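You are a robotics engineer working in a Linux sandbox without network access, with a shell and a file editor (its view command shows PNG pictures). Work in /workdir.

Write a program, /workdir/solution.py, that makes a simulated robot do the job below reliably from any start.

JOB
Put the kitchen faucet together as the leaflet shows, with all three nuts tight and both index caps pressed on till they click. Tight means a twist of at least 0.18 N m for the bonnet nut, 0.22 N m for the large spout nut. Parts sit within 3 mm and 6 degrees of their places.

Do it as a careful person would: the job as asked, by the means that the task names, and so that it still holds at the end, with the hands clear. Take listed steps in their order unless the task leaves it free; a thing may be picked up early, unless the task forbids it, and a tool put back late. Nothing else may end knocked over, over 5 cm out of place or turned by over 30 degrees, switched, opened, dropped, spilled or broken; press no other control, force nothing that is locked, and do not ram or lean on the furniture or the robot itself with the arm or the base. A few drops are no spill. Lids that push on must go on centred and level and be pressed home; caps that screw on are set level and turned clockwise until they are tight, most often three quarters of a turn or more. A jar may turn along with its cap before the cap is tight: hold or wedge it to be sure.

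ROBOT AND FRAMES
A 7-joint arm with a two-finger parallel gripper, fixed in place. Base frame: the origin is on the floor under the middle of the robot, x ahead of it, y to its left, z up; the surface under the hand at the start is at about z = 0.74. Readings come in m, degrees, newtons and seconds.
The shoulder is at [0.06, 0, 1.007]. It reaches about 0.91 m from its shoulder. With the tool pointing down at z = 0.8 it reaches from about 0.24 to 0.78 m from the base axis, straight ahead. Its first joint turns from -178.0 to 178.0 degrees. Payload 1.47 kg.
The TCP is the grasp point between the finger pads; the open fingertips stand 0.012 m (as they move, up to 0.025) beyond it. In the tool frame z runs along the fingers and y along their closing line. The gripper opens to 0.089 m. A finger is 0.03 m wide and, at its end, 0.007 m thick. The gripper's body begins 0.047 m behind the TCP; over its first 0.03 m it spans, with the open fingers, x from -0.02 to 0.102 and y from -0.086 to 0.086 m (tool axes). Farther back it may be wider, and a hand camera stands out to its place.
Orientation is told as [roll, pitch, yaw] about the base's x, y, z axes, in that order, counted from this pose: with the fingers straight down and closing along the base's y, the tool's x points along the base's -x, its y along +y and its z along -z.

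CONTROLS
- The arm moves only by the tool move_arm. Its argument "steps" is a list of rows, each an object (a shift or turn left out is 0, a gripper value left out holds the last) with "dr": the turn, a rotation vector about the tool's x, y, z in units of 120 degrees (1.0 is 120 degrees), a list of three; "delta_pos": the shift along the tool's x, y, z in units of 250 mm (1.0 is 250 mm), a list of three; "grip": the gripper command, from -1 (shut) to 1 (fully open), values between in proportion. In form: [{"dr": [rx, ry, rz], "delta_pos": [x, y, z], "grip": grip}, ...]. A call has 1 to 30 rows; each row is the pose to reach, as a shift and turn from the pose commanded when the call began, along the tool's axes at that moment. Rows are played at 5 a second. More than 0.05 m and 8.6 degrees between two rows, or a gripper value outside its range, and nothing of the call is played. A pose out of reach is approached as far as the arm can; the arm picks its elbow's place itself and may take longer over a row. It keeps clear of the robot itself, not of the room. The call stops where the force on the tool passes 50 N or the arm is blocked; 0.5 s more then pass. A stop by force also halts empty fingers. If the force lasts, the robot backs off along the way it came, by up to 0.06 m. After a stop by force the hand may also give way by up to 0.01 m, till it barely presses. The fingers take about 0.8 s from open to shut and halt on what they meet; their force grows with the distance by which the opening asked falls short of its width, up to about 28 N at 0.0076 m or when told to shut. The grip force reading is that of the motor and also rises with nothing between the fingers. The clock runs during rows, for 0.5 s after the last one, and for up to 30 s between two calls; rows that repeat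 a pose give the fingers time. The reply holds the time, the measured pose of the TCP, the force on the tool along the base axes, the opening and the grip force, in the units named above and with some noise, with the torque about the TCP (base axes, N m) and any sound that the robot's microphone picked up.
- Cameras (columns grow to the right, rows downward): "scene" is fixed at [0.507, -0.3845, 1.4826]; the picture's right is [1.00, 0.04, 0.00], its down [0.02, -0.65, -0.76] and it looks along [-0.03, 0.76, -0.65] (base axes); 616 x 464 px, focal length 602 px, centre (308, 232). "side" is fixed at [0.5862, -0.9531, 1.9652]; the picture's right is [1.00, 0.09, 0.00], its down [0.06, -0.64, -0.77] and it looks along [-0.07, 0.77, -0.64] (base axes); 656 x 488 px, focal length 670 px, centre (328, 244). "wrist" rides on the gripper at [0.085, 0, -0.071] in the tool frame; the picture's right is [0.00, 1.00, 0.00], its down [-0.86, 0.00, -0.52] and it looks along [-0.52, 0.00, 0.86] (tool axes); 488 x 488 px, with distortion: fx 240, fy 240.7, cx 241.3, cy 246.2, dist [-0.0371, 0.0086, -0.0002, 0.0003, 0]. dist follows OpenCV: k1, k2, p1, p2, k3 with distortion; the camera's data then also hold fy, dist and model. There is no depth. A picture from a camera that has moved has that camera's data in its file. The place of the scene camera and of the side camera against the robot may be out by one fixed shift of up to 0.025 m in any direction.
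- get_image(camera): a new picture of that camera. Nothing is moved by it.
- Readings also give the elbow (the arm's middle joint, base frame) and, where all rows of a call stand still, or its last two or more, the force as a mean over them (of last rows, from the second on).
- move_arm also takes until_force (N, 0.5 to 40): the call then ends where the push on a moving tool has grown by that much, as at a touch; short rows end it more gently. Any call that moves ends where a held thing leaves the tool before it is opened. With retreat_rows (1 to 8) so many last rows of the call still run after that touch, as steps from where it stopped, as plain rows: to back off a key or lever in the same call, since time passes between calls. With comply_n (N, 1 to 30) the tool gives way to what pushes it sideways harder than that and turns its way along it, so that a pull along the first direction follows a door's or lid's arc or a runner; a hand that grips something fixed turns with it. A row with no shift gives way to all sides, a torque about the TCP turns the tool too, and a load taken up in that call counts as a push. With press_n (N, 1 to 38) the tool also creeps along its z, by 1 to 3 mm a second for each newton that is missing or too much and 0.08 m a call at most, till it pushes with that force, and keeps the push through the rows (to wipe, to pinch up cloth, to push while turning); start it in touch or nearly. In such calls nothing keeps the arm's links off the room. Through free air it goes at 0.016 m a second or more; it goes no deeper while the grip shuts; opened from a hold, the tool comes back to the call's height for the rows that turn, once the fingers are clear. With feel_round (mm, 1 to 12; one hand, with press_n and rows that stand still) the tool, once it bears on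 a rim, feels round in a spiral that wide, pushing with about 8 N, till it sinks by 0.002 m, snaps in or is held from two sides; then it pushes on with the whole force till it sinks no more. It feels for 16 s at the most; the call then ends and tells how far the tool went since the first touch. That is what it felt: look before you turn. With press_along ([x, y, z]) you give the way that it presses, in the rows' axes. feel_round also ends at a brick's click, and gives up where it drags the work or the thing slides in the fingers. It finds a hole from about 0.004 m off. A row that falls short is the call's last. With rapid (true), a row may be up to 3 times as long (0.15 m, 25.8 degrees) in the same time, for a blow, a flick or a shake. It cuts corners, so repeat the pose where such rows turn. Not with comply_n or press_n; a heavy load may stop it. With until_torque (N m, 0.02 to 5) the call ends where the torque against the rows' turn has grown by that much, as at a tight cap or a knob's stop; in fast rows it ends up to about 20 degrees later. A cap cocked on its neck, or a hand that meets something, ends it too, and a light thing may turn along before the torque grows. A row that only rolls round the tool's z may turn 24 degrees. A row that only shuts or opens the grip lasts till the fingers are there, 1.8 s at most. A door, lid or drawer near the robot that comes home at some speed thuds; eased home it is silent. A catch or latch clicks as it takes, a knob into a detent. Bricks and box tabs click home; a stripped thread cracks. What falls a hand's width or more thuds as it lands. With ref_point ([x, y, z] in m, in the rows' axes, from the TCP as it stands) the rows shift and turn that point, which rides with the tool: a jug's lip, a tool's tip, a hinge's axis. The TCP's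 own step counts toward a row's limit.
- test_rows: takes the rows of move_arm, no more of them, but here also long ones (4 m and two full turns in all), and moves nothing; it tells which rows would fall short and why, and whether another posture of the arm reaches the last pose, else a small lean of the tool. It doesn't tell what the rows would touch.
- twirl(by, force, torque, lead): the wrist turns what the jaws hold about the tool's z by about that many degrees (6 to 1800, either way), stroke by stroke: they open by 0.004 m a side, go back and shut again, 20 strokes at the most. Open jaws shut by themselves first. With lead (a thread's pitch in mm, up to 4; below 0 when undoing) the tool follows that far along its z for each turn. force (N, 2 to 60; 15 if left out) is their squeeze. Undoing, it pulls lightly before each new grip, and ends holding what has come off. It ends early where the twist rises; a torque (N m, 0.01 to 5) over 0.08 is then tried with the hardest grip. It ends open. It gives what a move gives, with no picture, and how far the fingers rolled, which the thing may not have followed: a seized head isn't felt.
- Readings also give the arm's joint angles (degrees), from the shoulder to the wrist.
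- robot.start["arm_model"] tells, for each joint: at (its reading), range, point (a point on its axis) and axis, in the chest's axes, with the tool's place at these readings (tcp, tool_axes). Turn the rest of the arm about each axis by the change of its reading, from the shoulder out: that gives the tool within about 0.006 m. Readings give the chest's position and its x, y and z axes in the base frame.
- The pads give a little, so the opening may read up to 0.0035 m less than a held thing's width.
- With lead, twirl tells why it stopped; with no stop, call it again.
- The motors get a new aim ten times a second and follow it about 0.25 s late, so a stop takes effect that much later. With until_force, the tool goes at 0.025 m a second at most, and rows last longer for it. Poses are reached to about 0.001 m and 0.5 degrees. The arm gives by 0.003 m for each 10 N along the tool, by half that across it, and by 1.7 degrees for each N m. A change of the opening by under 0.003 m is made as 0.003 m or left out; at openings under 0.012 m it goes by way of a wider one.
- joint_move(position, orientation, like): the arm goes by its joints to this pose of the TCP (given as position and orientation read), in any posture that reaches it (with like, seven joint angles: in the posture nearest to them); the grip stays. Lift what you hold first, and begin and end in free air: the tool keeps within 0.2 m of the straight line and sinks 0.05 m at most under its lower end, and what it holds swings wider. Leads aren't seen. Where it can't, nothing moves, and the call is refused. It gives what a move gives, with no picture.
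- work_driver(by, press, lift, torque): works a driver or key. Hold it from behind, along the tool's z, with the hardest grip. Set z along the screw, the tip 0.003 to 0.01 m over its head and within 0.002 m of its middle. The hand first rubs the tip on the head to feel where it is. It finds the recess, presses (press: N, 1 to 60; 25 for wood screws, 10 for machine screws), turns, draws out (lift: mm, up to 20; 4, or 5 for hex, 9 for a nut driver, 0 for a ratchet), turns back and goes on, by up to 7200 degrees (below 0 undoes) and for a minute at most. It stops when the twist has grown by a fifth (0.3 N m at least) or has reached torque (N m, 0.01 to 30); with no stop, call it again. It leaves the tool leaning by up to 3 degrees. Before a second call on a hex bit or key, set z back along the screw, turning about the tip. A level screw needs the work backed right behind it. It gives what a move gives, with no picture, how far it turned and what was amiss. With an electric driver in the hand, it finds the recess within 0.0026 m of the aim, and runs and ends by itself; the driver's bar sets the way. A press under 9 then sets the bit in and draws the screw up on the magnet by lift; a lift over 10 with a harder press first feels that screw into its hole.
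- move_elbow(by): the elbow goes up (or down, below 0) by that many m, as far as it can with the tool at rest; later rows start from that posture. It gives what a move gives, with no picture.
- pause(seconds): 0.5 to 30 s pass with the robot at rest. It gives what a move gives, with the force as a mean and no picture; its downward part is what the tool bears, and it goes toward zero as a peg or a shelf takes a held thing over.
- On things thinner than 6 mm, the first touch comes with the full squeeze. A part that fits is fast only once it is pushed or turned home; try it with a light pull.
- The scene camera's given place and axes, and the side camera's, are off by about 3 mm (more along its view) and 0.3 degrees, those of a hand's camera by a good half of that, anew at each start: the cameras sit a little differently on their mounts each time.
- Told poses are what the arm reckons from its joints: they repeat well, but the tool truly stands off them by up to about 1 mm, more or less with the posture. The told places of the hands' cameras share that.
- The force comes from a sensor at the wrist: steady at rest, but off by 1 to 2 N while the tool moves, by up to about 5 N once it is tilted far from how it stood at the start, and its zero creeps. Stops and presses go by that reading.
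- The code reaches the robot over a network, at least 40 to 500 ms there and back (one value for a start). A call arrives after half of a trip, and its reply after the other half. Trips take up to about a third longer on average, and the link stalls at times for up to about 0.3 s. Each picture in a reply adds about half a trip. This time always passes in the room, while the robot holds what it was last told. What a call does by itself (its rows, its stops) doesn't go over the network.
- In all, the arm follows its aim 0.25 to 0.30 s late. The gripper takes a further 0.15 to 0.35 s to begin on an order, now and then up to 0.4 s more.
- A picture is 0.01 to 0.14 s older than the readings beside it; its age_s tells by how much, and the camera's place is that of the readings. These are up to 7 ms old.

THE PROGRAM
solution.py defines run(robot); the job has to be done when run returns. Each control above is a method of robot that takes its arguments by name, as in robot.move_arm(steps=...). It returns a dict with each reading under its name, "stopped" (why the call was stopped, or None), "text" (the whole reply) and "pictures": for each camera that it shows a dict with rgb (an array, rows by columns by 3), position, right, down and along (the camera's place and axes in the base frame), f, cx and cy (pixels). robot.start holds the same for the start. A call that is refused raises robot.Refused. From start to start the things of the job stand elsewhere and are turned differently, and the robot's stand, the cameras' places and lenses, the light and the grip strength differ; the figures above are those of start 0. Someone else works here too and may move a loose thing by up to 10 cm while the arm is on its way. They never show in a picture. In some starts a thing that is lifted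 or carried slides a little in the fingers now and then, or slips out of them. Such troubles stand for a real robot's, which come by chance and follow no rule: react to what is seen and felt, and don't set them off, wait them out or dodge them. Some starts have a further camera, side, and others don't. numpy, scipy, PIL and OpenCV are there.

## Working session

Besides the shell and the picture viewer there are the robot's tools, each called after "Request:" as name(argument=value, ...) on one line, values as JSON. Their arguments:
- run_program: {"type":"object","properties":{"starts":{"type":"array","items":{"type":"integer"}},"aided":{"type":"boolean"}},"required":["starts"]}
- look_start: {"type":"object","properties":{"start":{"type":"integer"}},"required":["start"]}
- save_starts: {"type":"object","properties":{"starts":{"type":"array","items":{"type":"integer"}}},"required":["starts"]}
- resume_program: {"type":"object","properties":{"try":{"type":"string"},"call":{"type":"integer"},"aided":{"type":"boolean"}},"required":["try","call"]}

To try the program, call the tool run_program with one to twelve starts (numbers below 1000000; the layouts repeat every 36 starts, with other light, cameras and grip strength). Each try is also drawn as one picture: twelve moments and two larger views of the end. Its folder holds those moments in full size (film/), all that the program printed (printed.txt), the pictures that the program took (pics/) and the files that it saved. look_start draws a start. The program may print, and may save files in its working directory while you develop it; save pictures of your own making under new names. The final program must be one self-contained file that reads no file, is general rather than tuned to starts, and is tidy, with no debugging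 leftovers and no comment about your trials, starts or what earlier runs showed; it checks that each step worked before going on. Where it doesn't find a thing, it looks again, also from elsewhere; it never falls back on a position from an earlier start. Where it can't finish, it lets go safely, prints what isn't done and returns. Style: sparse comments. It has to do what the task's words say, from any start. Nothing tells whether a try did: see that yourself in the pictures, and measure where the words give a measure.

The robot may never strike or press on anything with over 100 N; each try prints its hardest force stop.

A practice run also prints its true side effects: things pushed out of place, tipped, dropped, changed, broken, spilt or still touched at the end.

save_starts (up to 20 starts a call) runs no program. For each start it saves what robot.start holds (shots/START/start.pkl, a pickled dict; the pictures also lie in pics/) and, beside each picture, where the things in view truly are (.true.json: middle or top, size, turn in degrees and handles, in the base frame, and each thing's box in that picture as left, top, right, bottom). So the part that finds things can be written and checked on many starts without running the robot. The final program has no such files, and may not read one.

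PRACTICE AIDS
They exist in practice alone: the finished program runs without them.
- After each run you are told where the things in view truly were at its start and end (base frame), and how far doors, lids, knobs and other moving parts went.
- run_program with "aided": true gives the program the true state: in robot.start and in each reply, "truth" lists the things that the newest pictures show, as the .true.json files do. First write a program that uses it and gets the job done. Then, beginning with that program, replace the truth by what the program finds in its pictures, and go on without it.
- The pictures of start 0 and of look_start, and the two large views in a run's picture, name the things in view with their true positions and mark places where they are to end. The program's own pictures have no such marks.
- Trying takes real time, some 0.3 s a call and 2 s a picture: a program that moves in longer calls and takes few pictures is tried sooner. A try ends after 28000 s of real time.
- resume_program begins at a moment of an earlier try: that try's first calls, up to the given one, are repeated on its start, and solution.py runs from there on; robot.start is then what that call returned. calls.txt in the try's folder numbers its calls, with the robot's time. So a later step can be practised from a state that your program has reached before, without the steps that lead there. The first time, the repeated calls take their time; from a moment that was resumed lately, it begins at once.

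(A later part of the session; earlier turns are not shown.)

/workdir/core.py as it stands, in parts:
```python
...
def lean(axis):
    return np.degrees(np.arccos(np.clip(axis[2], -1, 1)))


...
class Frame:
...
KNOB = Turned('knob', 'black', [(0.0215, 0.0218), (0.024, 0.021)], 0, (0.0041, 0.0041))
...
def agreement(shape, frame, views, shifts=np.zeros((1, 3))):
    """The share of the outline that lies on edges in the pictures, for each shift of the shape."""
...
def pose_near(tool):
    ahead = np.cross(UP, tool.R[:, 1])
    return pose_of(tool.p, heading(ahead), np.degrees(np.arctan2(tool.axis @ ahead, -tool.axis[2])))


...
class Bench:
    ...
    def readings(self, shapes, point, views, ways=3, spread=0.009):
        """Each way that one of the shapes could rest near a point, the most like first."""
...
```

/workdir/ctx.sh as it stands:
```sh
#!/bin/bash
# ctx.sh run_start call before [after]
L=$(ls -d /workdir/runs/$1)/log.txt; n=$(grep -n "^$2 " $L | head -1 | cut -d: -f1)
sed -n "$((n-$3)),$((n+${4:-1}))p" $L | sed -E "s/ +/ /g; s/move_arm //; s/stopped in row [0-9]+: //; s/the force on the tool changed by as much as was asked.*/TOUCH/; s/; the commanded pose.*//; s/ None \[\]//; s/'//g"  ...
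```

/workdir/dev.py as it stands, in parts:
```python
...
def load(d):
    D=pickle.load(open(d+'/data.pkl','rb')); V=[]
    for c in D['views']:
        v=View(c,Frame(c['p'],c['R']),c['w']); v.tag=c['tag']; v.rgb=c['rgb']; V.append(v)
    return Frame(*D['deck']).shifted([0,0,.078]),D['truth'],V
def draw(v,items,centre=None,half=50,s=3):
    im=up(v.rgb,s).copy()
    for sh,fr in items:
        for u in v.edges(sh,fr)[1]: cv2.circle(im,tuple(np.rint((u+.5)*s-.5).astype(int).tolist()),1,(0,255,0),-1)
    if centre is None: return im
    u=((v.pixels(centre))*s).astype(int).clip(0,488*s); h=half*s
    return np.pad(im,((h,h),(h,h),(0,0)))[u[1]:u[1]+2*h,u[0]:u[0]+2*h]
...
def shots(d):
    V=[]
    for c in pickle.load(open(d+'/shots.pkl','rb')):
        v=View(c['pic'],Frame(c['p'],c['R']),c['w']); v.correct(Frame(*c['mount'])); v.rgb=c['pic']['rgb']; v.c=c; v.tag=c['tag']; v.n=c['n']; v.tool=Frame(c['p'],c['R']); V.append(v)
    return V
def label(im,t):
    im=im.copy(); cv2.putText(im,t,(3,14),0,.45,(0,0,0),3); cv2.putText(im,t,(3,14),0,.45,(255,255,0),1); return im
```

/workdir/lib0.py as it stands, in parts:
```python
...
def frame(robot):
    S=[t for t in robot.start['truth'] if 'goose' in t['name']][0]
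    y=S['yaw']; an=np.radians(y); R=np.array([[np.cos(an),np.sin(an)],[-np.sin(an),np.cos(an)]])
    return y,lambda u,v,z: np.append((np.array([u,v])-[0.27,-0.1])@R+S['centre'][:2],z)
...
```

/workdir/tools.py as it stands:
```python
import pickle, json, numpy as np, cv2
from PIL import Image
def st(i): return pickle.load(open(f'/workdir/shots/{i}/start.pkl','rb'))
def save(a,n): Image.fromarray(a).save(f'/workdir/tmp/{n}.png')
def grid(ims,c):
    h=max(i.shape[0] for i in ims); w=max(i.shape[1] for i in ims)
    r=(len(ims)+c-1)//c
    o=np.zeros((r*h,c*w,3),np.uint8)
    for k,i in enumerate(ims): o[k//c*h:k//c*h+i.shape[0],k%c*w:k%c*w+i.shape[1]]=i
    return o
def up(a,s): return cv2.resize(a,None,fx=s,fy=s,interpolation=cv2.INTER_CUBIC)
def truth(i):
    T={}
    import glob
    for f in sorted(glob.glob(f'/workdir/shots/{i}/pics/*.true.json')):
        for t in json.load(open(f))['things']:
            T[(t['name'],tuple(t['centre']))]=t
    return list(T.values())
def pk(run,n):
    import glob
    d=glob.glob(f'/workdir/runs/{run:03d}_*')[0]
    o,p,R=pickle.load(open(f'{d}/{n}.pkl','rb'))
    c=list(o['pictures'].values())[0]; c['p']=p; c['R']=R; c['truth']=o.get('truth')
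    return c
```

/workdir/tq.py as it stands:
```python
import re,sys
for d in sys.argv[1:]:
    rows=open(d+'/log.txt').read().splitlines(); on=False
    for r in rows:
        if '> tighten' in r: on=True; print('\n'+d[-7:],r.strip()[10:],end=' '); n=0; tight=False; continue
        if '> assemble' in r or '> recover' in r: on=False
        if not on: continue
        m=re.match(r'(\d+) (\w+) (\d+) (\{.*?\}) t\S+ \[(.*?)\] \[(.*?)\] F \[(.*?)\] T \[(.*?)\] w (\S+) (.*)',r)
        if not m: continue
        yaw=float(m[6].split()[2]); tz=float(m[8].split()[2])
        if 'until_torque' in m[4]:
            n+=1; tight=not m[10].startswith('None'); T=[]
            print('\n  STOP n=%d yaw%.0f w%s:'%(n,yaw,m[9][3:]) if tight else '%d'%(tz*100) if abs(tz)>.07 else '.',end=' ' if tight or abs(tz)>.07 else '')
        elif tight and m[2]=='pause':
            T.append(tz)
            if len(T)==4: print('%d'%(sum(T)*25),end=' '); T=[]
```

```bash
cd /workdir && grep -n '> tighten' runs/018_start54/log.txt | head -3; ./ctx.sh 018_start54 200 76 0 | cut -c1-150
```

```text
171:    > tighten bonnet nut #128 t250
342:    > tighten bonnet nut #294 t634
449:    > tighten bonnet nut #390 t810
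126 5 {until_force: 2.5} t246.3 [0.6117 0.4011 0.8419] [ 0. 0. -143.9] F [0. 0.4 0.5] T [-0.01 0.01 0.01] w 0.0367 TOUCH
 > release #126 t246
127 1 {} t247.9 [0.6117 0.4011 0.8419] [ 0. 0. -143.9] F [-0.1 0.1 0.2] T [-0.02 0. 0. ] w 0.0518
128 4 {} t249.6 [0.6116 0.4019 0.906 ] [ 0. 0. -143.9] F [-0.3 -0.1 0. ] T [ 0.01 -0.02 0. ] w 0.0526
 > tighten bonnet nut #128 t250
129 1 {} t251.2 [0.6117 0.4017 0.9058] [ 0. 0. -143.9] F [-0.4 -0.1 -0.1] T [ 0. -0.04 0. ] w 0.0572
130 9 {} t253.9 [0.6112 0.4006 0.8953] [ 0.2 0. -84. ] F [-0.2 0.2 0.1] T [-0.03 -0.01 0. ] w 0.0572
131 4 {until_force: 6} t257.4 [0.6116 0.4014 0.8376] [ -0.3 -0.1 -84.1] F [-0.1 0. -0.1] T [-0.01 0.01 0. ] w 0.0572
132 2 {} t258.7 [0.6114 0.4013 0.8388] [ 0.2 -0.1 -83.6] F [ 0.1 -0.1 0. ] T [0. 0.03 0. ] w 0.0572
133 pause 0 {seconds: 0.5} t260.0 [0.6115 0.4014 0.8388] [ 0.2 -0.1 -83.6] F [ 0.2 -0.1 0.1] T [0. 0.05 0. ] w 0.0572
134 1 {} t262.3 [0.6106 0.4014 0.8388] [ -0.1 -0.1 -83.6] F [-3.1 -1.7 0.7] T [-0.01 0.01 -0.01] w 0.0367
135 8 {until_torque: 0.15} t264.8 [0.6113 0.4011 0.8386] [ -0.1 -0.1 -143.8] F [-5.1 -3.1 1.9] T [-0.01 0.24 0.02] w 0.0367
136 1 {} t266.8 [0.6114 0.401 0.8386] [ -0.1 -0.1 -144. ] F [-0.1 0. -0.1] T [-0.02 0.01 -0.01] w 0.0572
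137 9 {} t269.5 [0.6133 0.4019 0.8379] [ 0.3 0.3 -84.2] F [-0.3 0.2 0. ] T [-0.04 -0.02 -0.01] w 0.0572
138 1 {} t271.7 [0.6107 0.4018 0.838 ] [ -0.1 0.1 -84.1] F [-6.9 -3.4 2.5] T [-0.03 0.12 -0.02] w 0.0367
139 8 {until_torque: 0.15} t274.2 [0.6118 0.4012 0.8378] [ -0.1 0.2 -143.7] F [-4.5 -1.9 1.2] T [-0.04 0.2 0.02] w 0.0367
140 1 {} t276.4 [0.6118 0.4012 0.8378] [ -0.1 0.2 -143.7] F [ 0. 0.1 -0.2] T [-0.02 0.02 0. ] w 0.0572
141 9 {} t279.2 [0.614 0.4024 0.8386] [ 0.4 -0.1 -84.3] F [0. 0. 0.] T [-0.01 0.02 -0.01] w 0.0572
142 1 {} t280.9 [0.6108 0.4024 0.8387] [ -0.1 -0.2 -84.1] F [-6. -1.6 1.9] T [-0.07 0.2 -0.02] w 0.0367
143 8 {until_torque: 0.15} t283.5 [0.6122 0.4018 0.8384] [ -0.1 -0.2 -143.8] F [-5.8 -1.9 1.8] T [-0.05 0.18 0.03] w 0.0367
144 1 {} t285.6 [0.6122 0.4018 0.8384] [ -0.1 -0.2 -143.8] F [0.1 0. 0. ] T [-0.01 0.03 0. ] w 0.0572
145 9 {} t288.3 [0.6143 0.401 0.8378] [ 0.7 0. -84.3] F [0.2 0.2 0.1] T [-0.03 0.05 -0.01] w 0.0572
146 1 {} t290.4 [0.6106 0.4011 0.8381] [ 0.2 -0.2 -84.1] F [-7.3 -2.1 2.3] T [-0.06 0.16 -0.03] w 0.0367
147 8 {until_torque: 0.15} t293.0 [0.611 0.4009 0.8378] [ 0. 0. -143.8] F [-8.8 -4. 2.6] T [-0.26 0.07 0.02] w 0.0367
148 1 {} t295.1 [0.611 0.401 0.8379] [ 0.1 -0.1 -143.8] F [-0.1 -0.1 0. ] T [-0.01 0.01 0. ] w 0.0572
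149 9 {} t297.8 [0.6161 0.401 0.8385] [ 0.3 0.3 -84.1] F [-0.1 0. -0.2] T [-0.01 0.01 -0.01] w 0.0572
150 1 {} t299.8 [0.6109 0.4011 0.8387] [ -0.3 0.1 -84.3] F [-10. -4.2 4.8] T [-0.1 0.47 -0.01] w 0.0367
151 8 {until_torque: 0.15} t302.3 [0.6114 0.4008 0.8384] [ -0.4 0. -143.7] F [-14.1 -7.9 6. ] T [0.03 0.36 0.02] w 0.0367
152 1 {} t304.2 [0.6113 0.4008 0.8385] [ -0.4 0. -143.6] F [-0.2 -0.1 0. ] T [0. 0. 0.] w 0.0572
153 9 {} t306.9 [0.617 0.4021 0.8373] [ 1. -0.1 -84.2] F [-0.1 0.2 -0.2] T [-0.04 0.01 0. ] w 0.0572
154 1 {} t308.7 [0.6108 0.4025 0.8377] [ 0. -0.4 -84. ] F [-14.6 -6.2 4.7] T [-0.05 0.27 -0.04] w 0.0367
155 8 {until_torque: 0.15} t311.2 [0.6122 0.4016 0.8375] [ -0.1 -0.2 -143.8] F [-10.2 -2.3 3.5] T [-0.31 0.31 0.02] w 0.0367
156 1 {} t313.3 [0.6121 0.4017 0.8375] [ -0.1 -0.3 -143.8] F [ 0. 0.1 -0.1] T [-0.03 0.02 0. ] w 0.0572
157 9 {} t316.1 [0.6172 0.4005 0.8381] [ 1.1 0.6 -84.6] F [-0.1 0.2 -0.1] T [-0.03 0.02 0. ] w 0.0572
158 1 {} t317.8 [0.6105 0.4007 0.8386] [ 0.2 0.3 -84.2] F [-14.9 -6.9 4.8] T [-0.06 0.39 -0.02] w 0.0371
159 8 {until_torque: 0.15} t320.3 [0.6109 0.4008 0.8383] [ 0.2 -0.2 -143.8] F [-18.8 -9.9 6.1] T [0.02 0.3 0.01] w 0.0371
160 1 {} t322.2 [0.612 0.4014 0.8377] [ 0.2 -0.2 -143.9] F [-0.1 0.1 0.1] T [-0.03 0.02 0. ] w 0.0572
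161 9 {} t325.1 [0.6182 0.4017 0.8389] [ 1.2 0.3 -84.3] F [0.1 0. 0.1] T [-0.02 0.03 0. ] w 0.0572
162 1 {} t326.8 [0.6106 0.4022 0.8394] [ 0. 0.1 -83.9] F [-16.9 -6.2 5.5] T [-0.01 0.24 -0.05] w 0.0371
163 8 {until_torque: 0.15} t329.3 [0.6121 0.4016 0.8387] [ -0.1 0. -144.1] F [-14.2 -4.9 5.2] T [-0.06 0.33 0.02] w 0.0371
164 1 {} t331.5 [0.612 0.4016 0.8387] [ -0.1 0. -144.1] F [0.1 0.1 0.1] T [-0.02 0.04 0. ] w 0.0572
165 9 {} t334.2 [0.6183 0.4005 0.8369] [ 0.8 0.3 -84. ] F [-2.8 0.4 0. ] T [-0.02 0.07 -0.03] w 0.0576
166 1 {} t336.6 [0.6106 0.4023 0.8385] [ -0.1 0.2 -83.8] F [-17.9 -4.4 7.4] T [-0.13 0.37 0. ] w 0.0428
167 8 {until_torque: 0.15} t339.1 [0.6123 0.4017 0.8382] [ -0.1 0.3 -143.5] F [-17.8 -4.4 7.5] T [-0.07 0.5 0.02] w 0.0428
168 1 {} t341.2 [0.6129 0.4017 0.8375] [ -0.1 0.3 -143.3] F [-0.1 0. -0.1] T [ 0. 0.01 -0.01] w 0.0569
169 9 {} t344.0 [0.6186 0.3991 0.837 ] [ 1.2 -0.1 -84.9] F [-1.4 -0.2 -0.1] T [-0.01 0.03 0. ] w 0.0569
170 1 {} t346.0 [0.6111 0.3992 0.8376] [ -0.1 -0.7 -84.7] F [-16.8 -7.2 5.2] T [-0.16 0.51 0.04] w 0.0407
171 8 {until_torque: 0.15} t348.5 [0.6131 0.4023 0.8376] [ -0.2 0.2 -144.1] F [-16. -5.4 4.7] T [-0.01 0.21 0.01] w 0.0367
172 1 {} t350.6 [0.613 0.4023 0.8376] [ -0.2 0.2 -144.2] F [-0.3 0.2 -0.1] T [-0.04 -0.02 0. ] w 0.0572
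173 9 {} t353.3 [0.6186 0.4006 0.8389] [ 1.2 0.4 -84. ] F [ 0.1 -0.1 -0.1] T [0. 0.04 0. ] w 0.0572
174 1 {} t355.1 [0.6108 0.4014 0.8397] [ 0.1 0. -83.9] F [-15.7 -5.4 5.7] T [-0.11 0.38 -0.02] w 0.0371
175 8 {until_torque: 0.15} t357.7 [0.6117 0.4011 0.8391] [ 0. -0.2 -143.9] F [-17.7 -7.2 6.9] T [0.02 0.3 0.02] w 0.0367
176 1 {} t359.8 [0.6117 0.4014 0.8387] [ 0.1 -0.2 -143.9] F [-0.1 0.1 -0.1] T [-0.03 0.01 0. ] w 0.0572
177 9 {} t362.5 [0.618 0.401 0.8361] [ 0.9 0.5 -83.9] F [-2.5 1.2 0. ] T [-0.02 0.09 -0.04] w 0.0576
178 1 {} t364.8 [0.6105 0.404 0.8378] [ -0.1 0.6 -83.5] F [-15.8 -0.6 5.4] T [-0.06 0.32 -0.03] w 0.0421
179 8 {until_torque: 0.15} t367.3 [0.6137 0.4027 0.8378] [ 0. 0.5 -143.9] F [-10.8 1.9 3.2] T [0.15 0.42 0. ] w 0.0421
180 1 {} t369.2 [0.6136 0.4028 0.8378] [ 0. 0.5 -143.8] F [ 0.1 0. -0.1] T [-0.02 0.04 0. ] w 0.0572
181 9 {} t372.0 [0.618 0.3963 0.8373] [ 0.9 -0.5 -84.6] F [-0.4 -0.2 0. ] T [-0.05 0.04 0.01] w 0.0572
182 1 {} t374.3 [0.611 0.3989 0.8381] [ -0.1 -0.5 -84.4] F [-14.7 -4.2 5.5] T [-0.08 0.37 0.06] w 0.0428
183 8 {until_torque: 0.15} t376.8 [0.61 0.3999 0.8378] [ -0.2 -0.6 -143.9] F [-19. -7.3 6. ] T [-0.02 0.51 0.04] w 0.0428
184 1 {} t378.9 [0.6104 0.4 0.8376] [ -0.2 -0.6 -143.9] F [ 0.1 -0.2 0. ] T [0.02 0.04 0. ] w 0.0569
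185 9 {} t381.6 [0.6197 0.4002 0.8383] [ 1.4 0.3 -84.4] F [-1.3 0.2 0. ] T [ 0.01 0.02 -0.02] w 0.0569
186 1 {} t383.4 [0.611 0.3996 0.8391] [ 0.1 -0.1 -84.2] F [-22.3 -10. 9.1] T [-0.3 0.54 0.04] w 0.0371
187 8 {until_torque: 0.15} t386.0 [0.611 0.4008 0.8384] [ 0.1 -0.5 -143.7] F [-23.5 -11.8 9.1] T [-0.24 0.5 0.03] w 0.0367
188 1 {} t388.4 [0.611 0.4008 0.8385] [ 0.1 -0.4 -143.7] F [-0.1 0. -0.3] T [-0.01 0. 0. ] w 0.0572
189 9 {} t391.1 [0.6197 0.4028 0.8367] [ 1.6 0.4 -84.2] F [-4.4 -0.8 1.2] T [-0.05 0.11 -0.03] w 0.058
190 1 {} t392.8 [0.6108 0.4018 0.8374] [ 0. 0. -84.] F [-25.8 -12.3 9.8] T [-0.23 0.53 -0.01] w 0.0367
191 8 {until_torque: 0.15} t395.3 [0.6117 0.4011 0.837 ] [ -0.1 0. -143.8] F [-24.3 -11.4 8.3] T [-0.21 0.65 0.03] w 0.0367
192 1 {} t397.9 [0.6117 0.4011 0.837 ] [ -0.1 0. -143.5] F [ 0. 0.1 -0.3] T [-0.02 0.03 0. ] w 0.0572
193 9 {} t400.6 [0.6206 0.4034 0.8391] [ 1.5 0.3 -84.5] F [-4.5 -0.2 0.8] T [-0.03 0.15 -0.04] w 0.058
194 1 {} t403.0 [0.6106 0.4025 0.8412] [ 0. 0. -84.1] F [-27.6 -12.3 11.2] T [-0.29 0.69 -0.07] w 0.0367
195 8 {until_torque: 0.15} t405.5 [0.6133 0.4026 0.84 ] [ 0. 0.3 -144. ] F [-22.7 -9.2 11.5] T [-0.21 0.66 0.01] w 0.0367
196 1 {} t407.9 [0.6133 0.4027 0.8401] [ 0. 0.3 -143.9] F [ 0.1 0.1 -0.3] T [-0.03 0.04 0. ] w 0.0572
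197 9 {} t410.6 [0.6209 0.4009 0.8337] [ 1.1 0.2 -84.5] F [-2.9 1.3 0.2] T [-0.02 0.09 -0.04] w 0.0576
198 1 {} t412.9 [0.6109 0.4003 0.8363] [ -0.3 -0.2 -84.1] F [-26.3 -11.1 10.3] T [-0.08 0.56 -0.02] w 0.0367
199 8 {until_torque: 0.15} t415.9 [0.6106 0.4005 0.8359] [ -0.1 -0.2 -143.9] F [-26.5 -10.8 8.9] T [-0.21 0.61 0.03] w 0.0367
200 1 {} t418.4 [0.6106 0.4005 0.8359] [ -0.1 -0.1 -143.6] F [ 0.1 -0.1 -0.2] T [-0.01 0.04 0. ] w 0.0572
```

```bash
cd /workdir && ls shots | tr '\n' ' '; cat > t12.py <<'E'
import json,glob,os
for d in sorted(glob.glob('shots/*'),key=lambda d:int(d.split('/')[1])):
    T={}
    for f in glob.glob(d+'/pics/*.true.json'):
        J=json.load(open(f)); J=J if isinstance(J,list) else J.get('things',J)
        for t in J: T[(t['name'],tuple(t['centre']))]=t
    print(d,len(T),[(t['name'],t.get('tilt'),t['centre'][2]) for t in T.values() if t.get('tilt',0)>5 and 'leaflet' not in t['name']])
E
python t12.py; cat t8.py
```

```text
0 1 10 11 12 13 14 15 16 17 18 19 2 20 21 22 23 24 25 26 27 28 29 3 30 31 32 33 34 35 4 5 6 7 8 9 shots/0 12 []
shots/1 11 []
shots/2 11 []
shots/3 12 []
shots/4 11 []
shots/5 11 []
shots/6 11 []
shots/7 11 []
shots/8 11 []
shots/9 11 []
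shots/10 11 []
shots/11 11 []
shots/12 11 []
shots/13 12 []
shots/14 12 []
shots/15 12 []
shots/16 11 []
shots/17 11 []
shots/18 11 []
shots/19 11 []
shots/20 11 []
shots/21 12 []
shots/22 11 []
shots/23 11 []
shots/24 12 []
shots/25 12 []
shots/26 11 []
shots/27 11 []
shots/28 11 []
shots/29 11 []
shots/30 11 []
shots/31 11 []
shots/32 11 []
shots/33 11 []
shots/34 11 []
shots/35 11 [('cold cartridge', 81, 0.754)]
# offline grasp planning on the true layouts
from dev import *
import tools
def world(i):
    T=tools.truth(i); deck=true_deck(T).shifted([0,0,.078])
    B=Bench.__new__(Bench); L=[t for t in T if 'leaf' in t['name']]
    lx=deck.into(L[0]['centre'])[0] if L else 0
    B.fixtures={DECK:deck,LEAFLET:deck@Frame([lx,.083,-.078]),RACK:deck@Frame([-.28,-.035,-.053]),SPOUT_STAND:deck@Frame([.28,.015,-.04])}
    B.parts=[Part(SPOUT,deck@Frame([.28,.015,-.04],spin([1,0,0],1.8)))]
    for sh,fr,t in true_parts(T):
        if t['tilt']>45: fr=Frame(fr.p,spin(UP,t['yaw'])@spin([0,1,0],81))
        else: fr.p[2]=.74+sh.height/2
        B.parts.append(Part(sh,fr))
    return B
def desc(g): return '%d/%d%s%s'%(g.pose[3]-heading(g.pose[:3]-SHOULDER),g.pose[4],'' if g.gap>.008 else '(%.0f)'%(g.gap*1e3),'' if g.final_slant is None else 'S%d'%g.final_slant)
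if __name__=='__main__':
  for i in eval(sys.argv[1]):
    B=world(i); P=Planner(B); out=[]; t0=time.time()
    for p in B.parts[1:]:
        if P.gets_shut_in(p):
            g=P.grasp(p,None); ih=tool_at(g.pose).inverse()@p.frame; p.frame=tool_at(P.resting_place(p,ih,g.final_slant)[0])@ih; out.append('CLEAR %s %s;'%(p.shape.name,desc(g)))
    for sh,port in STEPS:
        try:
            if sh is SPOUT:
                h=P.spout_hold(B.parts[0],Frame(B.port('middle')+UP*.013,B.deck.R)); q=pose_near(h); out.append('sp %d/%d'%(wrap(q[3]-90),q[4])); continue
            L=[p for p in B.parts if p.shape is sh and p.loose]
            if not L: out.append('?'); continue
            p=min(L,key=lambda part: np.linalg.norm(part.frame.p-B.port(port)))
            g=P.grasp(p,port); out.append(desc(g) if g else 'FAIL[%s %s]'%(sh.name,B.deck.into(p.frame.p)[:2].round(3)))
            f=FITS[sh]; p.port=port; p.frame=P.seated(sh,port).frame
            if sh.hexagon: q=P.over_port(port,.005,f.width+.02,np.arange(30,390,60),lambda t:pad_spot((t,f.hold-.002)),75)
            else: q=P.over_port(port,f.seat+sh.height,f.probe,range(0,360,15),lambda t:(-.0145*(t>0),0))
            if q[4]: out[-1]+='^%d'%q[4]
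        except Failed as e: out.append('FAIL '+str(e))
    print(i,' '.join(out),'%.0fs'%(time.time()-t0),flush=True)
```

```bash
cd /workdir && python tq.py runs/015_start0 runs/018_start71 runs/018_start54 runs/018_start47 | cut -c1-200; ./ctx.sh 018_start54 277 30 0 | cut -c1-150
```

```text
_start0 bonnet nut #121 t212 .................
  STOP n=18 yaw-135 w369: 2 9 12 18 13 20 26 
_start0 bonnet nut #294 t502 ..................
  STOP n=19 yaw-110 w369: -7 12 18 20 25 18 34 22 
_start0 large nut #499 t821 .................
  STOP n=18 yaw-142 w447: -22 -6 20 12 41 
start71 bonnet nut #129 t264 ...............................
  STOP n=32 yaw-144 w367: 14 16 20 30 45 33 46 48 
start71 bonnet nut #322 t628 .................
  STOP n=18 yaw-161 w367: 11 17 21 30 37 35 46 
start71 large nut #453 t862 .........................
  STOP n=26 yaw-149 w449: 27 48 35 49 
start54 bonnet nut #128 t250 ....................................
start54 bonnet nut #294 t634 ......10 
  STOP n=8 yaw-86 w371: -2 22 28 31 41 25 45 47 
start54 bonnet nut #390 t810 .................
  STOP n=18 yaw-160 w367: 6 5 14 17 14 23 33 42 45 
start54 large nut #531 t1081 .................
  STOP n=18 yaw-147 w446: 25 28 37 76 
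start47 bonnet nut #129 t230 ..................
  STOP n=19 yaw-81 w369: 4 3 5 1 .................
start47 bonnet nut #316 t591 ........8 .......
  STOP n=17 yaw-81 w369: 4 1 2 2 ..11 
  STOP n=21 yaw-74 w424: 1 4 6 2 
  STOP n=22 yaw-107 w421: 2 -3 -6 -4 
  STOP n=23 yaw-71 w369: -9 12 28 25 38 38 48 
start47 bonnet nut #533 t942 ...........
  STOP n=12 yaw-94 w369: 0 0 3 3 ...
  STOP n=16 yaw-95 w416: 3 4 6 3 ....................
start47 bonnet nut #741 t1329 ...8 .8 .11 ........8 .8 ................8 
start47 bonnet nut #909 t1683 .
  STOP n=2 yaw-90 w369: 6 23 23 39 40 50 
start47 large nut #976 t1793 ...8 ...8 .8 .9 ...8 .8 ..
  STOP n=21 yaw-90 w515: 6 4 5 4 .......8 ...8 ...
start47 large nut #1163 t2162 ...-9 .....9 ..
  STOP n=13 yaw-136 w447: 14 35 42 69 
247 8 {until_torque: 0.15} t533.4 [0.611 0.4007 0.8344] [ 0.1 0. -143.8] F [-28.1 -10.3 7.2] T [-0.19 0.63 0.01] w 0.0367
248 1 {} t535.8 [0.611 0.4008 0.8345] [ 0.1 0.1 -143.7] F [ 0.1 0.1 -0.1] T [-0.03 0.04 0. ] w 0.0572
249 9 {} t538.5 [0.6206 0.404 0.8397] [ 1.3 0.4 -84.6] F [-5.4 2.4 0.2] T [ 0. 0.17 -0.08] w 0.058
250 1 {} t540.8 [0.6108 0.4035 0.8422] [ -0.1 0.1 -84.3] F [-31.1 -10.9 11. ] T [-0.19 0.67 -0.08] w 0.0367
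251 8 {until_torque: 0.15} t543.3 [0.6137 0.4025 0.841 ] [ 0. 0.4 -144.1] F [-24.6 -6.4 12.3] T [-0.19 0.7 -0.01] w 0.0367
252 1 {} t545.8 [0.6136 0.4026 0.8411] [ 0. 0.4 -143.9] F [ 0. 0. -0.3] T [-0.01 0.03 -0.01] w 0.0572
253 9 {} t548.6 [0.6208 0.3985 0.8331] [ 1.4 0.3 -84.2] F [-3.6 1.4 0.1] T [ 0.02 0.1 -0.01] w 0.058
254 1 {} t550.9 [0.611 0.3983 0.835 ] [ -0.1 -0.3 -83.8] F [-27.9 -10.9 11.2] T [-0.17 0.63 0.04] w 0.0371
255 8 {until_torque: 0.15} t554.1 [0.6109 0.4007 0.834 ] [ 0. -0.6 -144.1] F [-27.9 -11.1 6.4] T [-0.25 0.55 0.02] w 0.0367
256 1 {} t556.5 [0.6109 0.4008 0.834 ] [ 0. -0.7 -143.9] F [-0.1 0.3 -0.3] T [-0.05 0.01 0. ] w 0.0572
257 9 {} t559.3 [0.6206 0.4044 0.8405] [ 2.1 1. -84.8] F [-6.5 2.4 0.8] T [ 0.03 0.19 -0.08] w 0.0583
258 1 {} t561.2 [0.6104 0.4036 0.842 ] [ 0.3 0.4 -84.4] F [-31.3 -11.1 11. ] T [-0.16 0.69 -0.07] w 0.0367
259 8 {until_torque: 0.15} t563.7 [0.6139 0.4028 0.8415] [ -0.1 0.5 -143.9] F [-27.2 -6.7 12.1] T [-0.17 0.68 -0.02] w 0.0367
260 1 {} t566.1 [0.6138 0.4028 0.8416] [ -0.1 0.5 -143.7] F [-0.1 0.1 -0.3] T [-0.03 0.02 0. ] w 0.0572
261 9 {} t568.8 [0.621 0.3999 0.833 ] [ 1.2 0. -84.4] F [-4.9 2.1 0.3] T [ 0.03 0.17 -0.04] w 0.058
262 1 {} t571.1 [0.611 0.399 0.8352] [ -0.1 -0.1 -83.9] F [-27.3 -9.8 10.4] T [-0.2 0.81 0.02] w 0.0371
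263 8 {until_torque: 0.15} t573.8 [0.6115 0.4011 0.8341] [ 0.1 -0.5 -143.9] F [-27.3 -8.7 6. ] T [-0.3 0.5 0.02] w 0.0367
264 1 {} t576.6 [0.6115 0.4012 0.8342] [ 0.1 -0.5 -143.8] F [ 0. 0.2 -0.1] T [-0.04 0.03 0. ] w 0.0572
265 9 {} t579.3 [0.6209 0.4035 0.8401] [ 1.5 0.7 -84.7] F [-6.9 1.8 0.4] T [ 0.03 0.17 -0.07] w 0.0583
266 1 {} t581.3 [0.6106 0.4027 0.8423] [ 0.1 0.2 -84.2] F [-29.9 -10.4 11.4] T [-0.12 0.75 -0.1 ] w 0.0367
267 8 {until_torque: 0.15} t583.9 [0.6138 0.403 0.8411] [ 0. 0.5 -144.1] F [-25.8 -5.8 11.5] T [-0.2 0.63 -0.02] w 0.0367
268 1 {} t586.2 [0.6138 0.4031 0.8412] [ 0. 0.5 -144. ] F [ 0.1 0.3 -0.3] T [-0.06 0.04 0. ] w 0.0572
269 9 {} t589.0 [0.621 0.3999 0.8333] [ 1.5 0. -84.5] F [-5. 1.8 0.6] T [ 0.07 0.17 -0.04] w 0.058
270 1 {} t590.7 [0.6112 0.3985 0.8352] [ -0.2 -0.3 -83.8] F [-28.3 -10.9 11.2] T [-0.2 0.8 0.03] w 0.0367
271 8 {until_torque: 0.15} t593.3 [0.6115 0.4009 0.8339] [ 0. -0.5 -144.3] F [-28. -10.1 6.4] T [-0.28 0.56 0.02] w 0.0367
272 1 {} t595.6 [0.6115 0.401 0.8339] [ 0. -0.5 -144.1] F [ 0. 0.1 -0.2] T [-0.02 0.03 0. ] w 0.0572
273 9 {} t598.3 [0.6206 0.4029 0.8401] [ 1.8 0.6 -84.3] F [-6.1 1. -0.4] T [-0.02 0.18 -0.02] w 0.0583
274 1 {} t600.0 [0.6108 0.402 0.842 ] [ 0.2 0.1 -84. ] F [-28.1 -9.4 9.9] T [-0.2 0.65 -0.07] w 0.0367
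275 8 {until_torque: 0.15} t602.5 [0.6139 0.4026 0.8404] [ -0.2 0.4 -143.9] F [-26.2 -8.2 11.8] T [-0.23 0.58 -0.01] w 0.0367
276 1 {} t605.0 [0.6139 0.4027 0.8404] [ -0.2 0.4 -143.8] F [ 0.1 0.2 -0.3] T [-0.04 0.05 0. ] w 0.0572
277 9 {} t607.7 [0.6209 0.4001 0.8343] [ 1.5 0.2 -84.6] F [-3.8 1.5 0.3] T [-0.01 0.13 -0.04] w 0.058
```

```bash
cd /workdir && ./ctx.sh 018_start44 105 28 0 | cut -c1-210; echo; ./ctx.sh 018_start70 797 22 0 | cut -c1-230
```

```text
 > still_there cold cartridge #82 t188
83 get_image {camera: wrist}
84 1 {} t190.4 [0.2983 0.3841 0.8046] [ -0.3 0.3 -125.4] F [-0.3 0. -0.1] T [ 0. -0.06 0. ] w 0.008
85 6 {} t192.5 [0.2973 0.3842 0.8847] [ 0.3 0. -124.9] F [-0.1 -0.3 -0.8] T [ 0.04 -0.02 -0.01] w 0.008
 > insert cold #85 t192
86 7 {} t194.9 [0.5335 0.3085 0.9243] [ -0.1 0.1 -139.5] F [-0.4 0. -0.4] T [ 0.03 -0.04 -0.02] w 0.008
87 3 {} t196.5 [0.6479 0.2903 0.8979] [ 0.4 0.3 -153.8] F [-0.2 -0.5 -0.4] T [ 0.07 -0.04 -0.01] w 0.008
 > look_at_load #87 t196
88 get_image {camera: wrist}
 > sink #88 t196
89 2 {until_force: 6} t198.4 [0.6478 0.2915 0.8869] [ -0.3 0.4 -153.8] F [-0.1 -0.7 -0.5] T [ 0.11 -0.01 0. ] w 0.008
90 3 {until_force: 2.5} t200.0 [0.6482 0.2918 0.8797] [ -0.4 0.4 -153.8] F [-0.2 -0.2 0.3] T [ 0.06 -0.02 0. ] w 0.008 TOUCH
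91 10 {press_n: 24, feel_round: 3} t217.5 [0.648 0.2917 0.8747] [ -0.3 0.6 -155.3] F [-0.7 -0.6 8.3] T [0.03 0. 0.05] w 0.008
92 14 {press_n: 24, comply_n: 1.5} t221.2 [0.6496 0.2931 0.8652] [ -0.1 1.7 -154.5] F [-0.3 0.1 21.4] T [ 0.05 -0.08 0. ] w 0.008
93 10 {press_n: 24, feel_round: 3} t238.3 [0.6488 0.2919 0.8616] [ -0.6 0.8 -154.8] F [-1.3 4.5 5.6] T [ 0.17 -0.02 -0.13] w 0.008
 > release #93 t238
94 8 {press_n: 1, comply_n: 1} t240.8 [0.6484 0.2921 0.8616] [ -0.2 0.9 -155.2] F [0.4 2.5 1.8] T [0.06 0.02 0.02] w 0.008
95 1 {} t242.3 [0.6482 0.2907 0.8612] [ 0.1 0.6 -155.2] F [ 0.4 -1.3 1.8] T [0.07 0. 0.01] w 0.0237
96 3 {} t244.0 [0.6482 0.2905 0.9082] [ 0.1 0.6 -155.1] F [-0.5 0.1 0.2] T [-0.01 -0.07 -0.01] w 0.0237
 > press_home cold cartridge #96 t244
97 1 {} t245.4 [0.6482 0.2904 0.9081] [ -0.2 1. -155.2] F [-0.5 -0.1 -0.2] T [ 0.02 -0.05 0. ] w 0.0
98 1 {} t246.5 [0.6485 0.2912 0.9226] [ 0.2 -0.3 -150.2] F [-0.6 -0.1 -0.3] T [ 0.03 -0.09 -0.01] w 0.0
99 3 {until_force: 6} t248.4 [0.6489 0.2922 0.9017] [ -0.1 0.1 -149.8] F [ 0. -0.7 -0.2] T [0.12 0.01 0. ] w 0.0
100 2 {until_force: 3} t249.8 [0.6482 0.2915 0.8984] [ -0.1 0. -149.8] F [-0.2 -0.1 1.2] T [-0.02 0.01 0. ] w 0.0 TOUCH
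101 12 {press_n: 16} t253.1 [0.6497 0.2933 0.8981] [ -0.2 0.7 -149.7] F [-4.6 -1.9 15.5] T [0. 0.07 0.02] w 0.0
102 12 {press_n: 26} t256.3 [0.6491 0.2942 0.8976] [ -0.2 1.1 -149.6] F [-10.6 -3.7 26.8] T [-0.04 0.22 0.03] w 0.0
103 12 {press_n: 38} t259.6 [0.6493 0.2944 0.8969] [ -0.2 1.3 -149.5] F [-16.8 -6.9 38.1] T [-0.11 0.31 0.08] w 0.0
104 6 {} t261.7 [0.6493 0.2944 0.8965] [ -0.2 1.3 -149.5] F [-18.3 -7.8 40.7] T [-0.1 0.34 0.09] w 0.0
105 3 {} t263.1 [0.6488 0.2911 0.8963] [ -0.2 -0.6 -150.1] F [0.6 1.6 6. ] T [ 0.16 -0.03 0. ] w 0.0

778 1 {} t1719.6 [0.7598 0.124 0.7648] [ 0.1 -0.3 172. ] F [ 1.6 0.6 -0.2] T [-0.1 0.24 -0.02] w 0.0447
779 6 {} t1721.8 [0.7599 0.1232 0.8457] [ 0.1 -0.3 171.5] F [ 1.4 0.8 -0.7] T [-0.11 0.2 -0.04] w 0.0447
 > insert middle #779 t1722
780 3 {} t1724.0 [0.6661 0.1319 0.8932] [ 0.2 -2.8 175.4] F [ 1.2 1.1 -0.7] T [-0.14 0.16 -0.02] w 0.0447
781 3 {} t1725.7 [0.6468 0.1483 0.9233] [ -0.1 -1.9 -167.6] F [ 1.1 1.2 -0.5] T [-0.17 0.16 -0.03] w 0.0447
782 4 {} t1728.1 [0.6124 0.2565 0.8686] [ 0. 0.2 -155.5] F [ 1.2 1. -0.1] T [-0.14 0.17 -0.04] w 0.0447
 > look_at_load #782 t1728
783 get_image {camera: wrist}
 > sink #783 t1728
784 2 {until_force: 6} t1730.3 [0.6116 0.257 0.8567] [ 0. -0.4 -155. ] F [ 0.5 1. -0.6] T [-0.11 0.08 -0.03] w 0.0447
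785 2 {until_force: 2.5} t1732.0 [0.6122 0.2571 0.8481] [ -0.1 -0.5 -155. ] F [0.7 1. 0.3] T [-0.14 0.14 -0.03] w 0.0447 TOUCH
786 10 {press_n: 8, feel_round: 3} t1740.0 [0.6113 0.2577 0.8443] [ 0.2 -0.7 -155.1] F [1.2 1.3 0.4] T [-0.15 0.14 -0.02] w 0.0447 it sank and bears again, or is held from two sides
787 14 {press_n: 8, comply_n: 1.5} t1743.7 [0.6113 0.2577 0.8443] [ 0.2 -0.7 -155.1] F [0.8 1.3 7.4] T [-0.02 0.16 -0.02] w 0.0447
788 10 {press_n: 8, feel_round: 3} t1749.9 [0.6111 0.2576 0.8441] [ 0.2 0. -155.7] F [0.6 0.4 0. ] T [-0.02 0.04 -0.02] w 0.0447 it sank and bears again, or is held from two sides
789 14 {press_n: 8, comply_n: 1.5} t1753.6 [0.6111 0.2576 0.8441] [ 0.2 0. -155.7] F [0.3 0.8 7.1] T [-0.09 0.06 -0.03] w 0.0447
790 5 {comply_n: 1.5} t1755.5 [0.6141 0.2587 0.8481] [ 0.1 -0.4 -155.7] F [ 1.3 1. -0.6] T [-0.14 0.19 -0.05] w 0.0447
791 2 {until_force: 6} t1757.0 [0.612 0.2568 0.8575] [ 0. 0. -154.9] F [ 0.9 0.8 -0.9] T [-0.11 0.11 -0.03] w 0.0447
792 3 {until_force: 2.5} t1758.6 [0.6124 0.2568 0.8479] [ 0. -0.1 -154.9] F [0.8 1. 0.5] T [-0.15 0.13 -0.03] w 0.0447 TOUCH
793 10 {press_n: 8, feel_round: 5} t1769.0 [0.6111 0.2576 0.8442] [ 0.2 -0.1 -155.4] F [1.3 0.8 0.9] T [-0.14 0.11 -0.03] w 0.0447 it sank and bears again, or is held from two sides
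794 14 {press_n: 8, comply_n: 1.5} t1772.7 [0.6111 0.2576 0.8441] [ 0.3 -0.1 -155.4] F [0.9 1.2 7.5] T [-0.04 0.18 -0.05] w 0.0447
795 10 {press_n: 8, feel_round: 5} t1789.7 [0.6107 0.2578 0.8434] [ 0.7 0.8 -155.3] F [ 4.9 -3.1 5.2] T [-0.12 0.16 -0.03] w 0.0447
796 14 {press_n: 8, comply_n: 1.5} t1793.5 [0.6107 0.2577 0.8434] [ 0.7 0.8 -155. ] F [ 1. -0.6 7.4] T [-0.13 0.16 -0.06] w 0.0447
797 5 {comply_n: 1.5} t1795.3 [0.6132 0.2592 0.848 ] [ 0.7 0.5 -155. ] F [-0.5 -1.2 -1. ] T [-0.15 0.2 -0.05] w 0.0447
```

```bash
cd /workdir && cat > ins.py <<'E'
# summary of insertions and presses
import re,sys
for d in sys.argv[1:]:
    rows=open(d+'/log.txt').read().splitlines(); on=False
    for r in rows:
        m=re.match(r'\s+> (\w+) ?(.*?) #(\d+)',r)
        if m:
            if m[1]=='assemble': what=m[2]
            if m[1]=='sink': print('\n'+d.split('start')[1],what[:12].ljust(12),'#'+m[3],end=' ')
            if m[1]=='press_home': print('||',end=' ')
            on=m[1] in('sink','press_home'); continue
        m=re.match(r'(\d+) (\w+) (\d+) (\{.*?\}) t\S+ \[(.*?)\] \[(.*?)\] F \[(.*?)\] T \[(.*?)\] w (\S+) (.*)',r)
        if not m or not on: continue
        o=eval(m[4]); z=float(m[5].split()[2]); F=[float(x) for x in m[7].split()]
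        k='f' if 'feel_round' in o else 'c' if 'comply_n' in o and 'press_n' in o else 'p' if 'press_n' in o else 't' if 'until_force' in o and not m[10].startswith('None') else 'g' if o.get('until_force',9)<4 else None
        if k: print('%s%.1f(%.0f/%.0f)%s'%(k,z*1e3-800,F[2],(F[0]**2+F[1]**2)**.5,'*' if 'heard' in m[10] else ''),end=' ')
print()
E
python ins.py runs/018_start{44,47,70,71,41} | cut -c1-220
```

```text
44 hot cartridg #59 t79.8(-3/0) f68.3(-0/2) c57.8(15/1) || t93.3(1/0) p93.0(16/7) p93.1(27/11) 
44 cold cartrid #88 t79.7(0/0) f74.7(8/1) c65.2(21/0) f61.6(6/5) || t98.4(1/0) p98.1(16/5) p97.6(27/11) p96.9(38/18) || t96.0(1/0) p95.9(16/5) p95.3(26/10) p94.7(38/16) 
44 bushing midd #145 t66.6(0/1) f43.7(1/0) || t53.6(0/1) p53.5(17/8) 
44 bonnet nut h #194 t45.7(-0/0) f41.8(10/9) 
44 bonnet nut c #393 t78.4(0/0) f44.6(0/1) 
44 large nut mi #742 t45.2(1/1) f41.5(2/1) 
44 knob hot     #1070 t78.1(0/1) f59.5(7/4) || t82.6(1/2) p82.5(16/7) 
44 knob cold    #1101 t94.9(1/1) f59.7(1/2) || t82.5(1/2) p82.4(16/6) 
44 hot cap hot  #1127 t87.9(1/1) || t97.7(1/2) p97.1(16/5) p96.0(26/10)* 
44 cold cap col #1153 t95.6(0/2) f87.9(2/2) || t97.8(1/2) p97.3(16/7) p96.2(26/12)* 
44 spout middle #1183 t120.5(0/1) c120.5(14/0) 
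47 hot cartridg #42 t79.0(0/0) f58.0(0/1) || t92.9(0/1) p92.6(16/3) p92.5(26/9) 
47 cold cartrid #69 t78.3(-2/3) f58.7(0/1) || t92.7(1/1) p92.9(15/6) p93.2(26/9) 
47 bushing midd #96 t66.9(0/0) f65.6(8/2) g43.3(1/0) || t53.6(0/0) p53.5(15/9) 
47 bonnet nut h #125 t41.6(0/0) 
47 bonnet nut c #528 t44.6(0/1) f40.9(1/1) 
47 large nut mi #970 t47.4(1/2) f43.5(11/9) 
47 knob hot     #1255 t92.8(-0/2) f58.8(8/8) || t82.4(1/2) p82.5(16/7) 
47 knob cold    #1283 t80.0(0/2) f59.6(9/6) || t82.5(1/1) p82.5(16/9) 
47 hot cap hot  #1310 t95.9(1/2) f87.1(2/2) || t97.8(1/1) p96.3(16/10)* 
47 cold cap col #1338 t103.2(1/2) f94.7(3/2) || t97.7(1/1) p96.0(16/9)* 
47 spout middle #1366 g118.8(-0/2) c118.7(14/2) 
70 hot cartridg #42 t77.2(1/1) f56.9(0/1) || t92.6(0/0) p92.5(16/6) p92.5(26/9) 
70 cold cartrid #69 t81.1(0/0) f56.7(1/1) || t92.3(1/1) p92.7(17/5) p92.8(26/7) 
70 bushing midd #95 t65.5(0/0) f60.2(1/1) c58.7(17/1) f42.3(1/1) || t53.6(0/1) p53.5(16/5) 
70 bonnet nut h #122 t45.6(0/1) f41.5(0/1) 
70 bonnet nut c #368 t73.3(0/0) f44.2(0/0) c44.1(7/2) f40.4(1/1) 
70 large nut mi #783 t48.1(0/1) f44.3(0/2) c44.3(7/2) f44.1(0/1) c44.1(7/1) t47.9(0/1) f44.2(1/2) c44.1(8/2) f43.4(5/6) c43.4(7/1) 
70 large nut mi #834 t43.8(0/1) f40.1(0/1) 
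71 hot cartridg #42 t79.1(-2/2) f58.8(-1/1) || t93.1(1/0) p92.9(16/6) p93.0(26/8) 
71 cold cartrid #70 t79.6(-4/3) f57.8(-1/0) || t95.1(0/0) p94.9(16/6) p95.0(25/8) 
71 bushing midd #99 t68.0(0/0) f45.0(-0/2) || t53.7(0/0) p53.5(17/9) 
71 bonnet nut h #124 t45.7(0/0) f41.8(1/0) 
71 bonnet nut c #318 t42.3(0/1) 
71 large nut mi #449 t41.6(0/0) 
71 knob hot     #635 t93.0(-1/0) f59.1(8/6) || t82.7(0/0) p82.6(16/6) 
41 hot cartridg #42 t78.2(-2/2) f55.4(-0/1) || t91.9(1/0) p91.7(17/6) p91.7(26/9) 
41 cold cartrid #69 t79.2(0/1) f73.6(6/4) c58.0(23/1) || t92.0(1/0) p91.7(16/7) p91.9(26/11) 
41 bushing midd #98 t66.3(0/0) f42.1(1/1) || t52.6(1/0) p52.5(15/8) 
41 bonnet nut h #242 t45.1(1/0) f41.7(1/0) 
41 bonnet nut c #569 t72.7(-1/1) f41.2(0/0) 
41 large nut mi #954 t53.6(-2/1) f40.9(0/1) 
41 knob hot     #1316 t98.4(-0/1) f63.1(1/1) || t81.7(1/1) p81.7(15/8) 
```

```bash
cd /workdir && cat t10.py; cat > slide.py <<'E'
# true in-hand pose against the assumed one, for all pictures with a load
from dev import *
for d in sys.argv[1:]:
    for c in pickle.load(open(d+'/shots.pkl','rb')):
        if not c['held'] or not c['truth'] or c['held']=='spout': continue
        tool=Frame(c['p'],c['R']); f=tool@Frame(*c['in_hand'])
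        t=min(c['truth'],key=lambda t:np.linalg.norm(t['centre']-f.p))
        e=(np.array(t['centre'])-f.p)@tool.R*1e3
        flag=np.abs(e).max()>1.8 or abs(t['tilt']-lean(f.axis))>2.5
        if flag or '-v' in os.environ.get('V',''): print(d[-7:],c['n'],c['held'].ljust(15),e.round(1),'tilt',t['tilt'],round(lean(f.axis)),'hand',round(pose_near(tool)[4]),'w',c['w'])
E
sed -i '1a import os' slide.py; python slide.py runs/018* runs/015*
```

```text
from dev import *
SH={s.name:s for s in list(NAMES.values())+[SPOUT]}; TN={v:k for k,v in NAMES.items()}
ims=[]
for d in sorted(sum([glob.glob(a) for a in sys.argv[1:]],[])):
    for v in shots(d):
        if 'look_at_load' not in v.tag or v.c['held']=='spout': continue
        sh=SH[v.c['held']]; ih=Frame(*v.c['in_hand']); fr=v.tool@ih
        T=min([t for t in v.c['truth'] if t['name']==TN[sh]],key=lambda t:np.linalg.norm(t['centre']-fr.p),default=None)
        slide=np.array([[0.003,0,0,0,0,0],[0,0,0.003,0,0,0],[0,0,0,0,0.08,0]]); fd=np.c_[slide[:,:3]@v.tool.R.T,slide[:,3:]@v.tool.R.T]
        ft=refine(sh,fr,[v],fd,(5,3,2))
        print(d[-8:],v.n,sh.name.ljust(15),'true',T and ((v.tool.into(T['centre'])-ih.p)*1e3).round(1),T and T['tilt'],'fit',((v.tool.into(ft.p)-ih.p)*1e3).round(1),round(lean(fr.axis),1),round(lean(ft.axis),1),agreement(sh,fr,[v]).round(2),agreement(sh,ft,[v]).round(2))
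        ims.append(label(draw(v,[(sh,ft)],fr.p,70,2),'%d'%v.n))
save(tile(ims[:30],5),'a')
start37 64 hot cartridge   [-2.3  0.8  0.1] tilt 0 0 hand 1 w 0.008
start37 91 cold cartridge  [-2.6 -0.2  0.4] tilt 0 0 hand 0 w 0.008
start37 142 bonnet nut      [-2.6 -0.3  0.4] tilt 0 0 hand 0 w 0.0368
start37 552 bonnet nut      [-2.1  0.8 -0.5] tilt 0 0 hand 0 w 0.0368
start37 1527 knob            [-2.   0.1  0.6] tilt 0 0 hand 0 w 0.0455
start40 69 cold cartridge  [-0.2  0.7 -1.7] tilt 5 0 hand 0 w 0.0081
start41 569 bonnet nut      [-0.4  0.4  2. ] tilt 0 0 hand 0 w 0.0368
start44 194 bonnet nut      [1.7 0.8 2.5] tilt 0 0 hand 0 w 0.0368
start44 1101 knob            [0.4 0.3 1.9] tilt 0 0 hand 0 w 0.0455
start47 96 bushing         [-0.1 -0.7  2. ] tilt 0 0 hand 0 w 0.0335
start54 43 hot cartridge   [-2.3  0.1  1.2] tilt 0 0 hand 0 w 0.0079
start54 70 cold cartridge  [-2.5  0.3  0.5] tilt 0 0 hand 10 w 0.0079
start54 97 bushing         [-2.3  0.2  0.8] tilt 0 0 hand 10 w 0.0328
start54 527 large nut       [-1.8 -1.5  1.1] tilt 0 0 hand 10 w 0.0446
start70 783 large nut       [ 0.8 -0.2  5.5] tilt 1 1 hand 0 w 0.0447
_start0 677 knob            [1.8 0.8 1.1] tilt 0 0 hand 0 w 0.0465
```

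```bash
cd /workdir && cat > t13.py <<'E'
from dev import *
def bench_of(V,v):
    deck=Frame(*v.c['deck']); B=Bench(deck,V[:8]); return B
ims=[]
for d,ns in (('018_start54',(653,673,743,785)),('018_start40',(1013,1056)),('018_start71',(604,667)),('018_start37',(1452,1578))):
    V=shots('runs/'+d)
    for n in ns:
        v=min(V,key=lambda v:abs(v.n-n)); B=bench_of(V,v)
        T=min([t for t in v.c['truth'] if 'knob' in t['name']],key=lambda t:np.linalg.norm((t['centre']-v.tool.p)[:2]))
        R=B.readings([KNOB],np.array(T['centre']),[v])
        print(d,v.n,T['centre'],T['yaw'],T['tilt'],[(round(lean(r.frame.axis)),round(r.score,2),agreement(KNOB,r.frame,[v])[0].round(2),((r.frame.p-T['centre'])*1e3).round(1)) for r in R])
        ims.append(label(draw(v,[(KNOB,R[0].frame)],np.array(T['centre']),60,3),'%s %d'%(d[-2:],v.n)))
save(tile(ims,4),'a')
E
python t13.py
```

```text
018_start54 653 [0.439, 0.337, 0.762] -108.0 90 [(0, np.float64(0.25), np.float64(0.36), array([ 7.1,  2.1, -9. ])), (90, np.float64(0.23), np.float64(0.59), array([ 1.4, -0.5,  0.8])), (180, np.float64(0.11), np.float64(0.27), array([ 3.3, -2. , -9. ]))]
018_start54 673 [0.439, 0.337, 0.762] -108.0 90 [(90, np.float64(0.25), np.float64(0.6), array([ 1.6, -0.3,  0.8])), (0, np.float64(0.21), np.float64(0.31), array([ 7.4,  1.6, -9. ])), (180, np.float64(0.1), np.float64(0.24), array([-3.1,  5. , -9. ]))]
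018_start54 743 [0.439, 0.337, 0.762] -108.0 90 [(0, np.float64(0.0), np.float64(0.0), array([-9., -9., -9.])), (180, np.float64(0.0), np.float64(0.0), array([-9., -9., -9.])), (90, np.float64(0.0), np.float64(0.0), array([-9. , -9. ,  0.8]))]
018_start54 785 [0.439, 0.337, 0.762] -108.0 90 [(90, np.float64(0.23), np.float64(0.63), array([2.3, 2.6, 0.8])), (0, np.float64(0.2), np.float64(0.3), array([ 6.5,  2.4, -9. ])), (180, np.float64(0.12), np.float64(0.25), array([-4.1,  5. , -9. ]))]
018_start40 1013 [0.181, 0.436, 0.762] 45.0 90 [(90, np.float64(0.25), np.float64(0.49), array([ 1. ,  1.1, -0.5])), (0, np.float64(0.21), np.float64(0.32), array([  0. ,   5.6, -10.3])), (180, np.float64(0.15), np.float64(0.3), array([ -0.8,   5.7, -10.3]))]
018_start40 1056 [0.181, 0.436, 0.762] 45.0 90 [(90, np.float64(0.25), np.float64(0.57), array([ 0. , -0. , -0.5])), (0, np.float64(0.2), np.float64(0.28), array([  6. ,   0.8, -10.3])), (180, np.float64(0.16), np.float64(0.27), array([  5.2,   0. , -10.3]))]
018_start71 604 [0.509, 0.2, 0.762] -125.0 90 [(90, np.float64(0.18), np.float64(0.52), array([-0.7, -2.3,  0.5])), (0, np.float64(0.17), np.float64(0.27), array([ 5.1, -0.4, -9.3])), (180, np.float64(0.12), np.float64(0.24), array([ 4.3, -0.9, -9.3]))]
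018_start71 667 [0.509, 0.2, 0.762] -125.0 90 [(0, np.float64(0.19), np.float64(0.3), array([ 4.3, -0.3, -9.3])), (90, np.float64(0.17), np.float64(0.5), array([-1. , -2.2,  0.5])), (180, np.float64(0.15), np.float64(0.29), array([ 4.6, -0.9, -9.3]))]
018_start37 1452 [0.545, 0.093, 0.762] 41.0 90 [(0, np.float64(0.23), np.float64(0.35), array([  1.3,  -3.1, -10.1])), (90, np.float64(0.21), np.float64(0.59), array([ 0.5, -1. , -0.3])), (180, np.float64(0.11), np.float64(0.32), array([  2.1,  -3.3, -10.1]))]
018_start37 1578 [0.544, 0.093, 0.762] 41.0 90 [(90, np.float64(0.26), np.float64(0.57), array([ 2.6,  1.1, -0.3])), (0, np.float64(0.2), np.float64(0.28), array([  2. ,   4.6, -10.1])), (180, np.float64(0.09), np.float64(0.26), array([  4.6,   0.4, -10.1]))]
```

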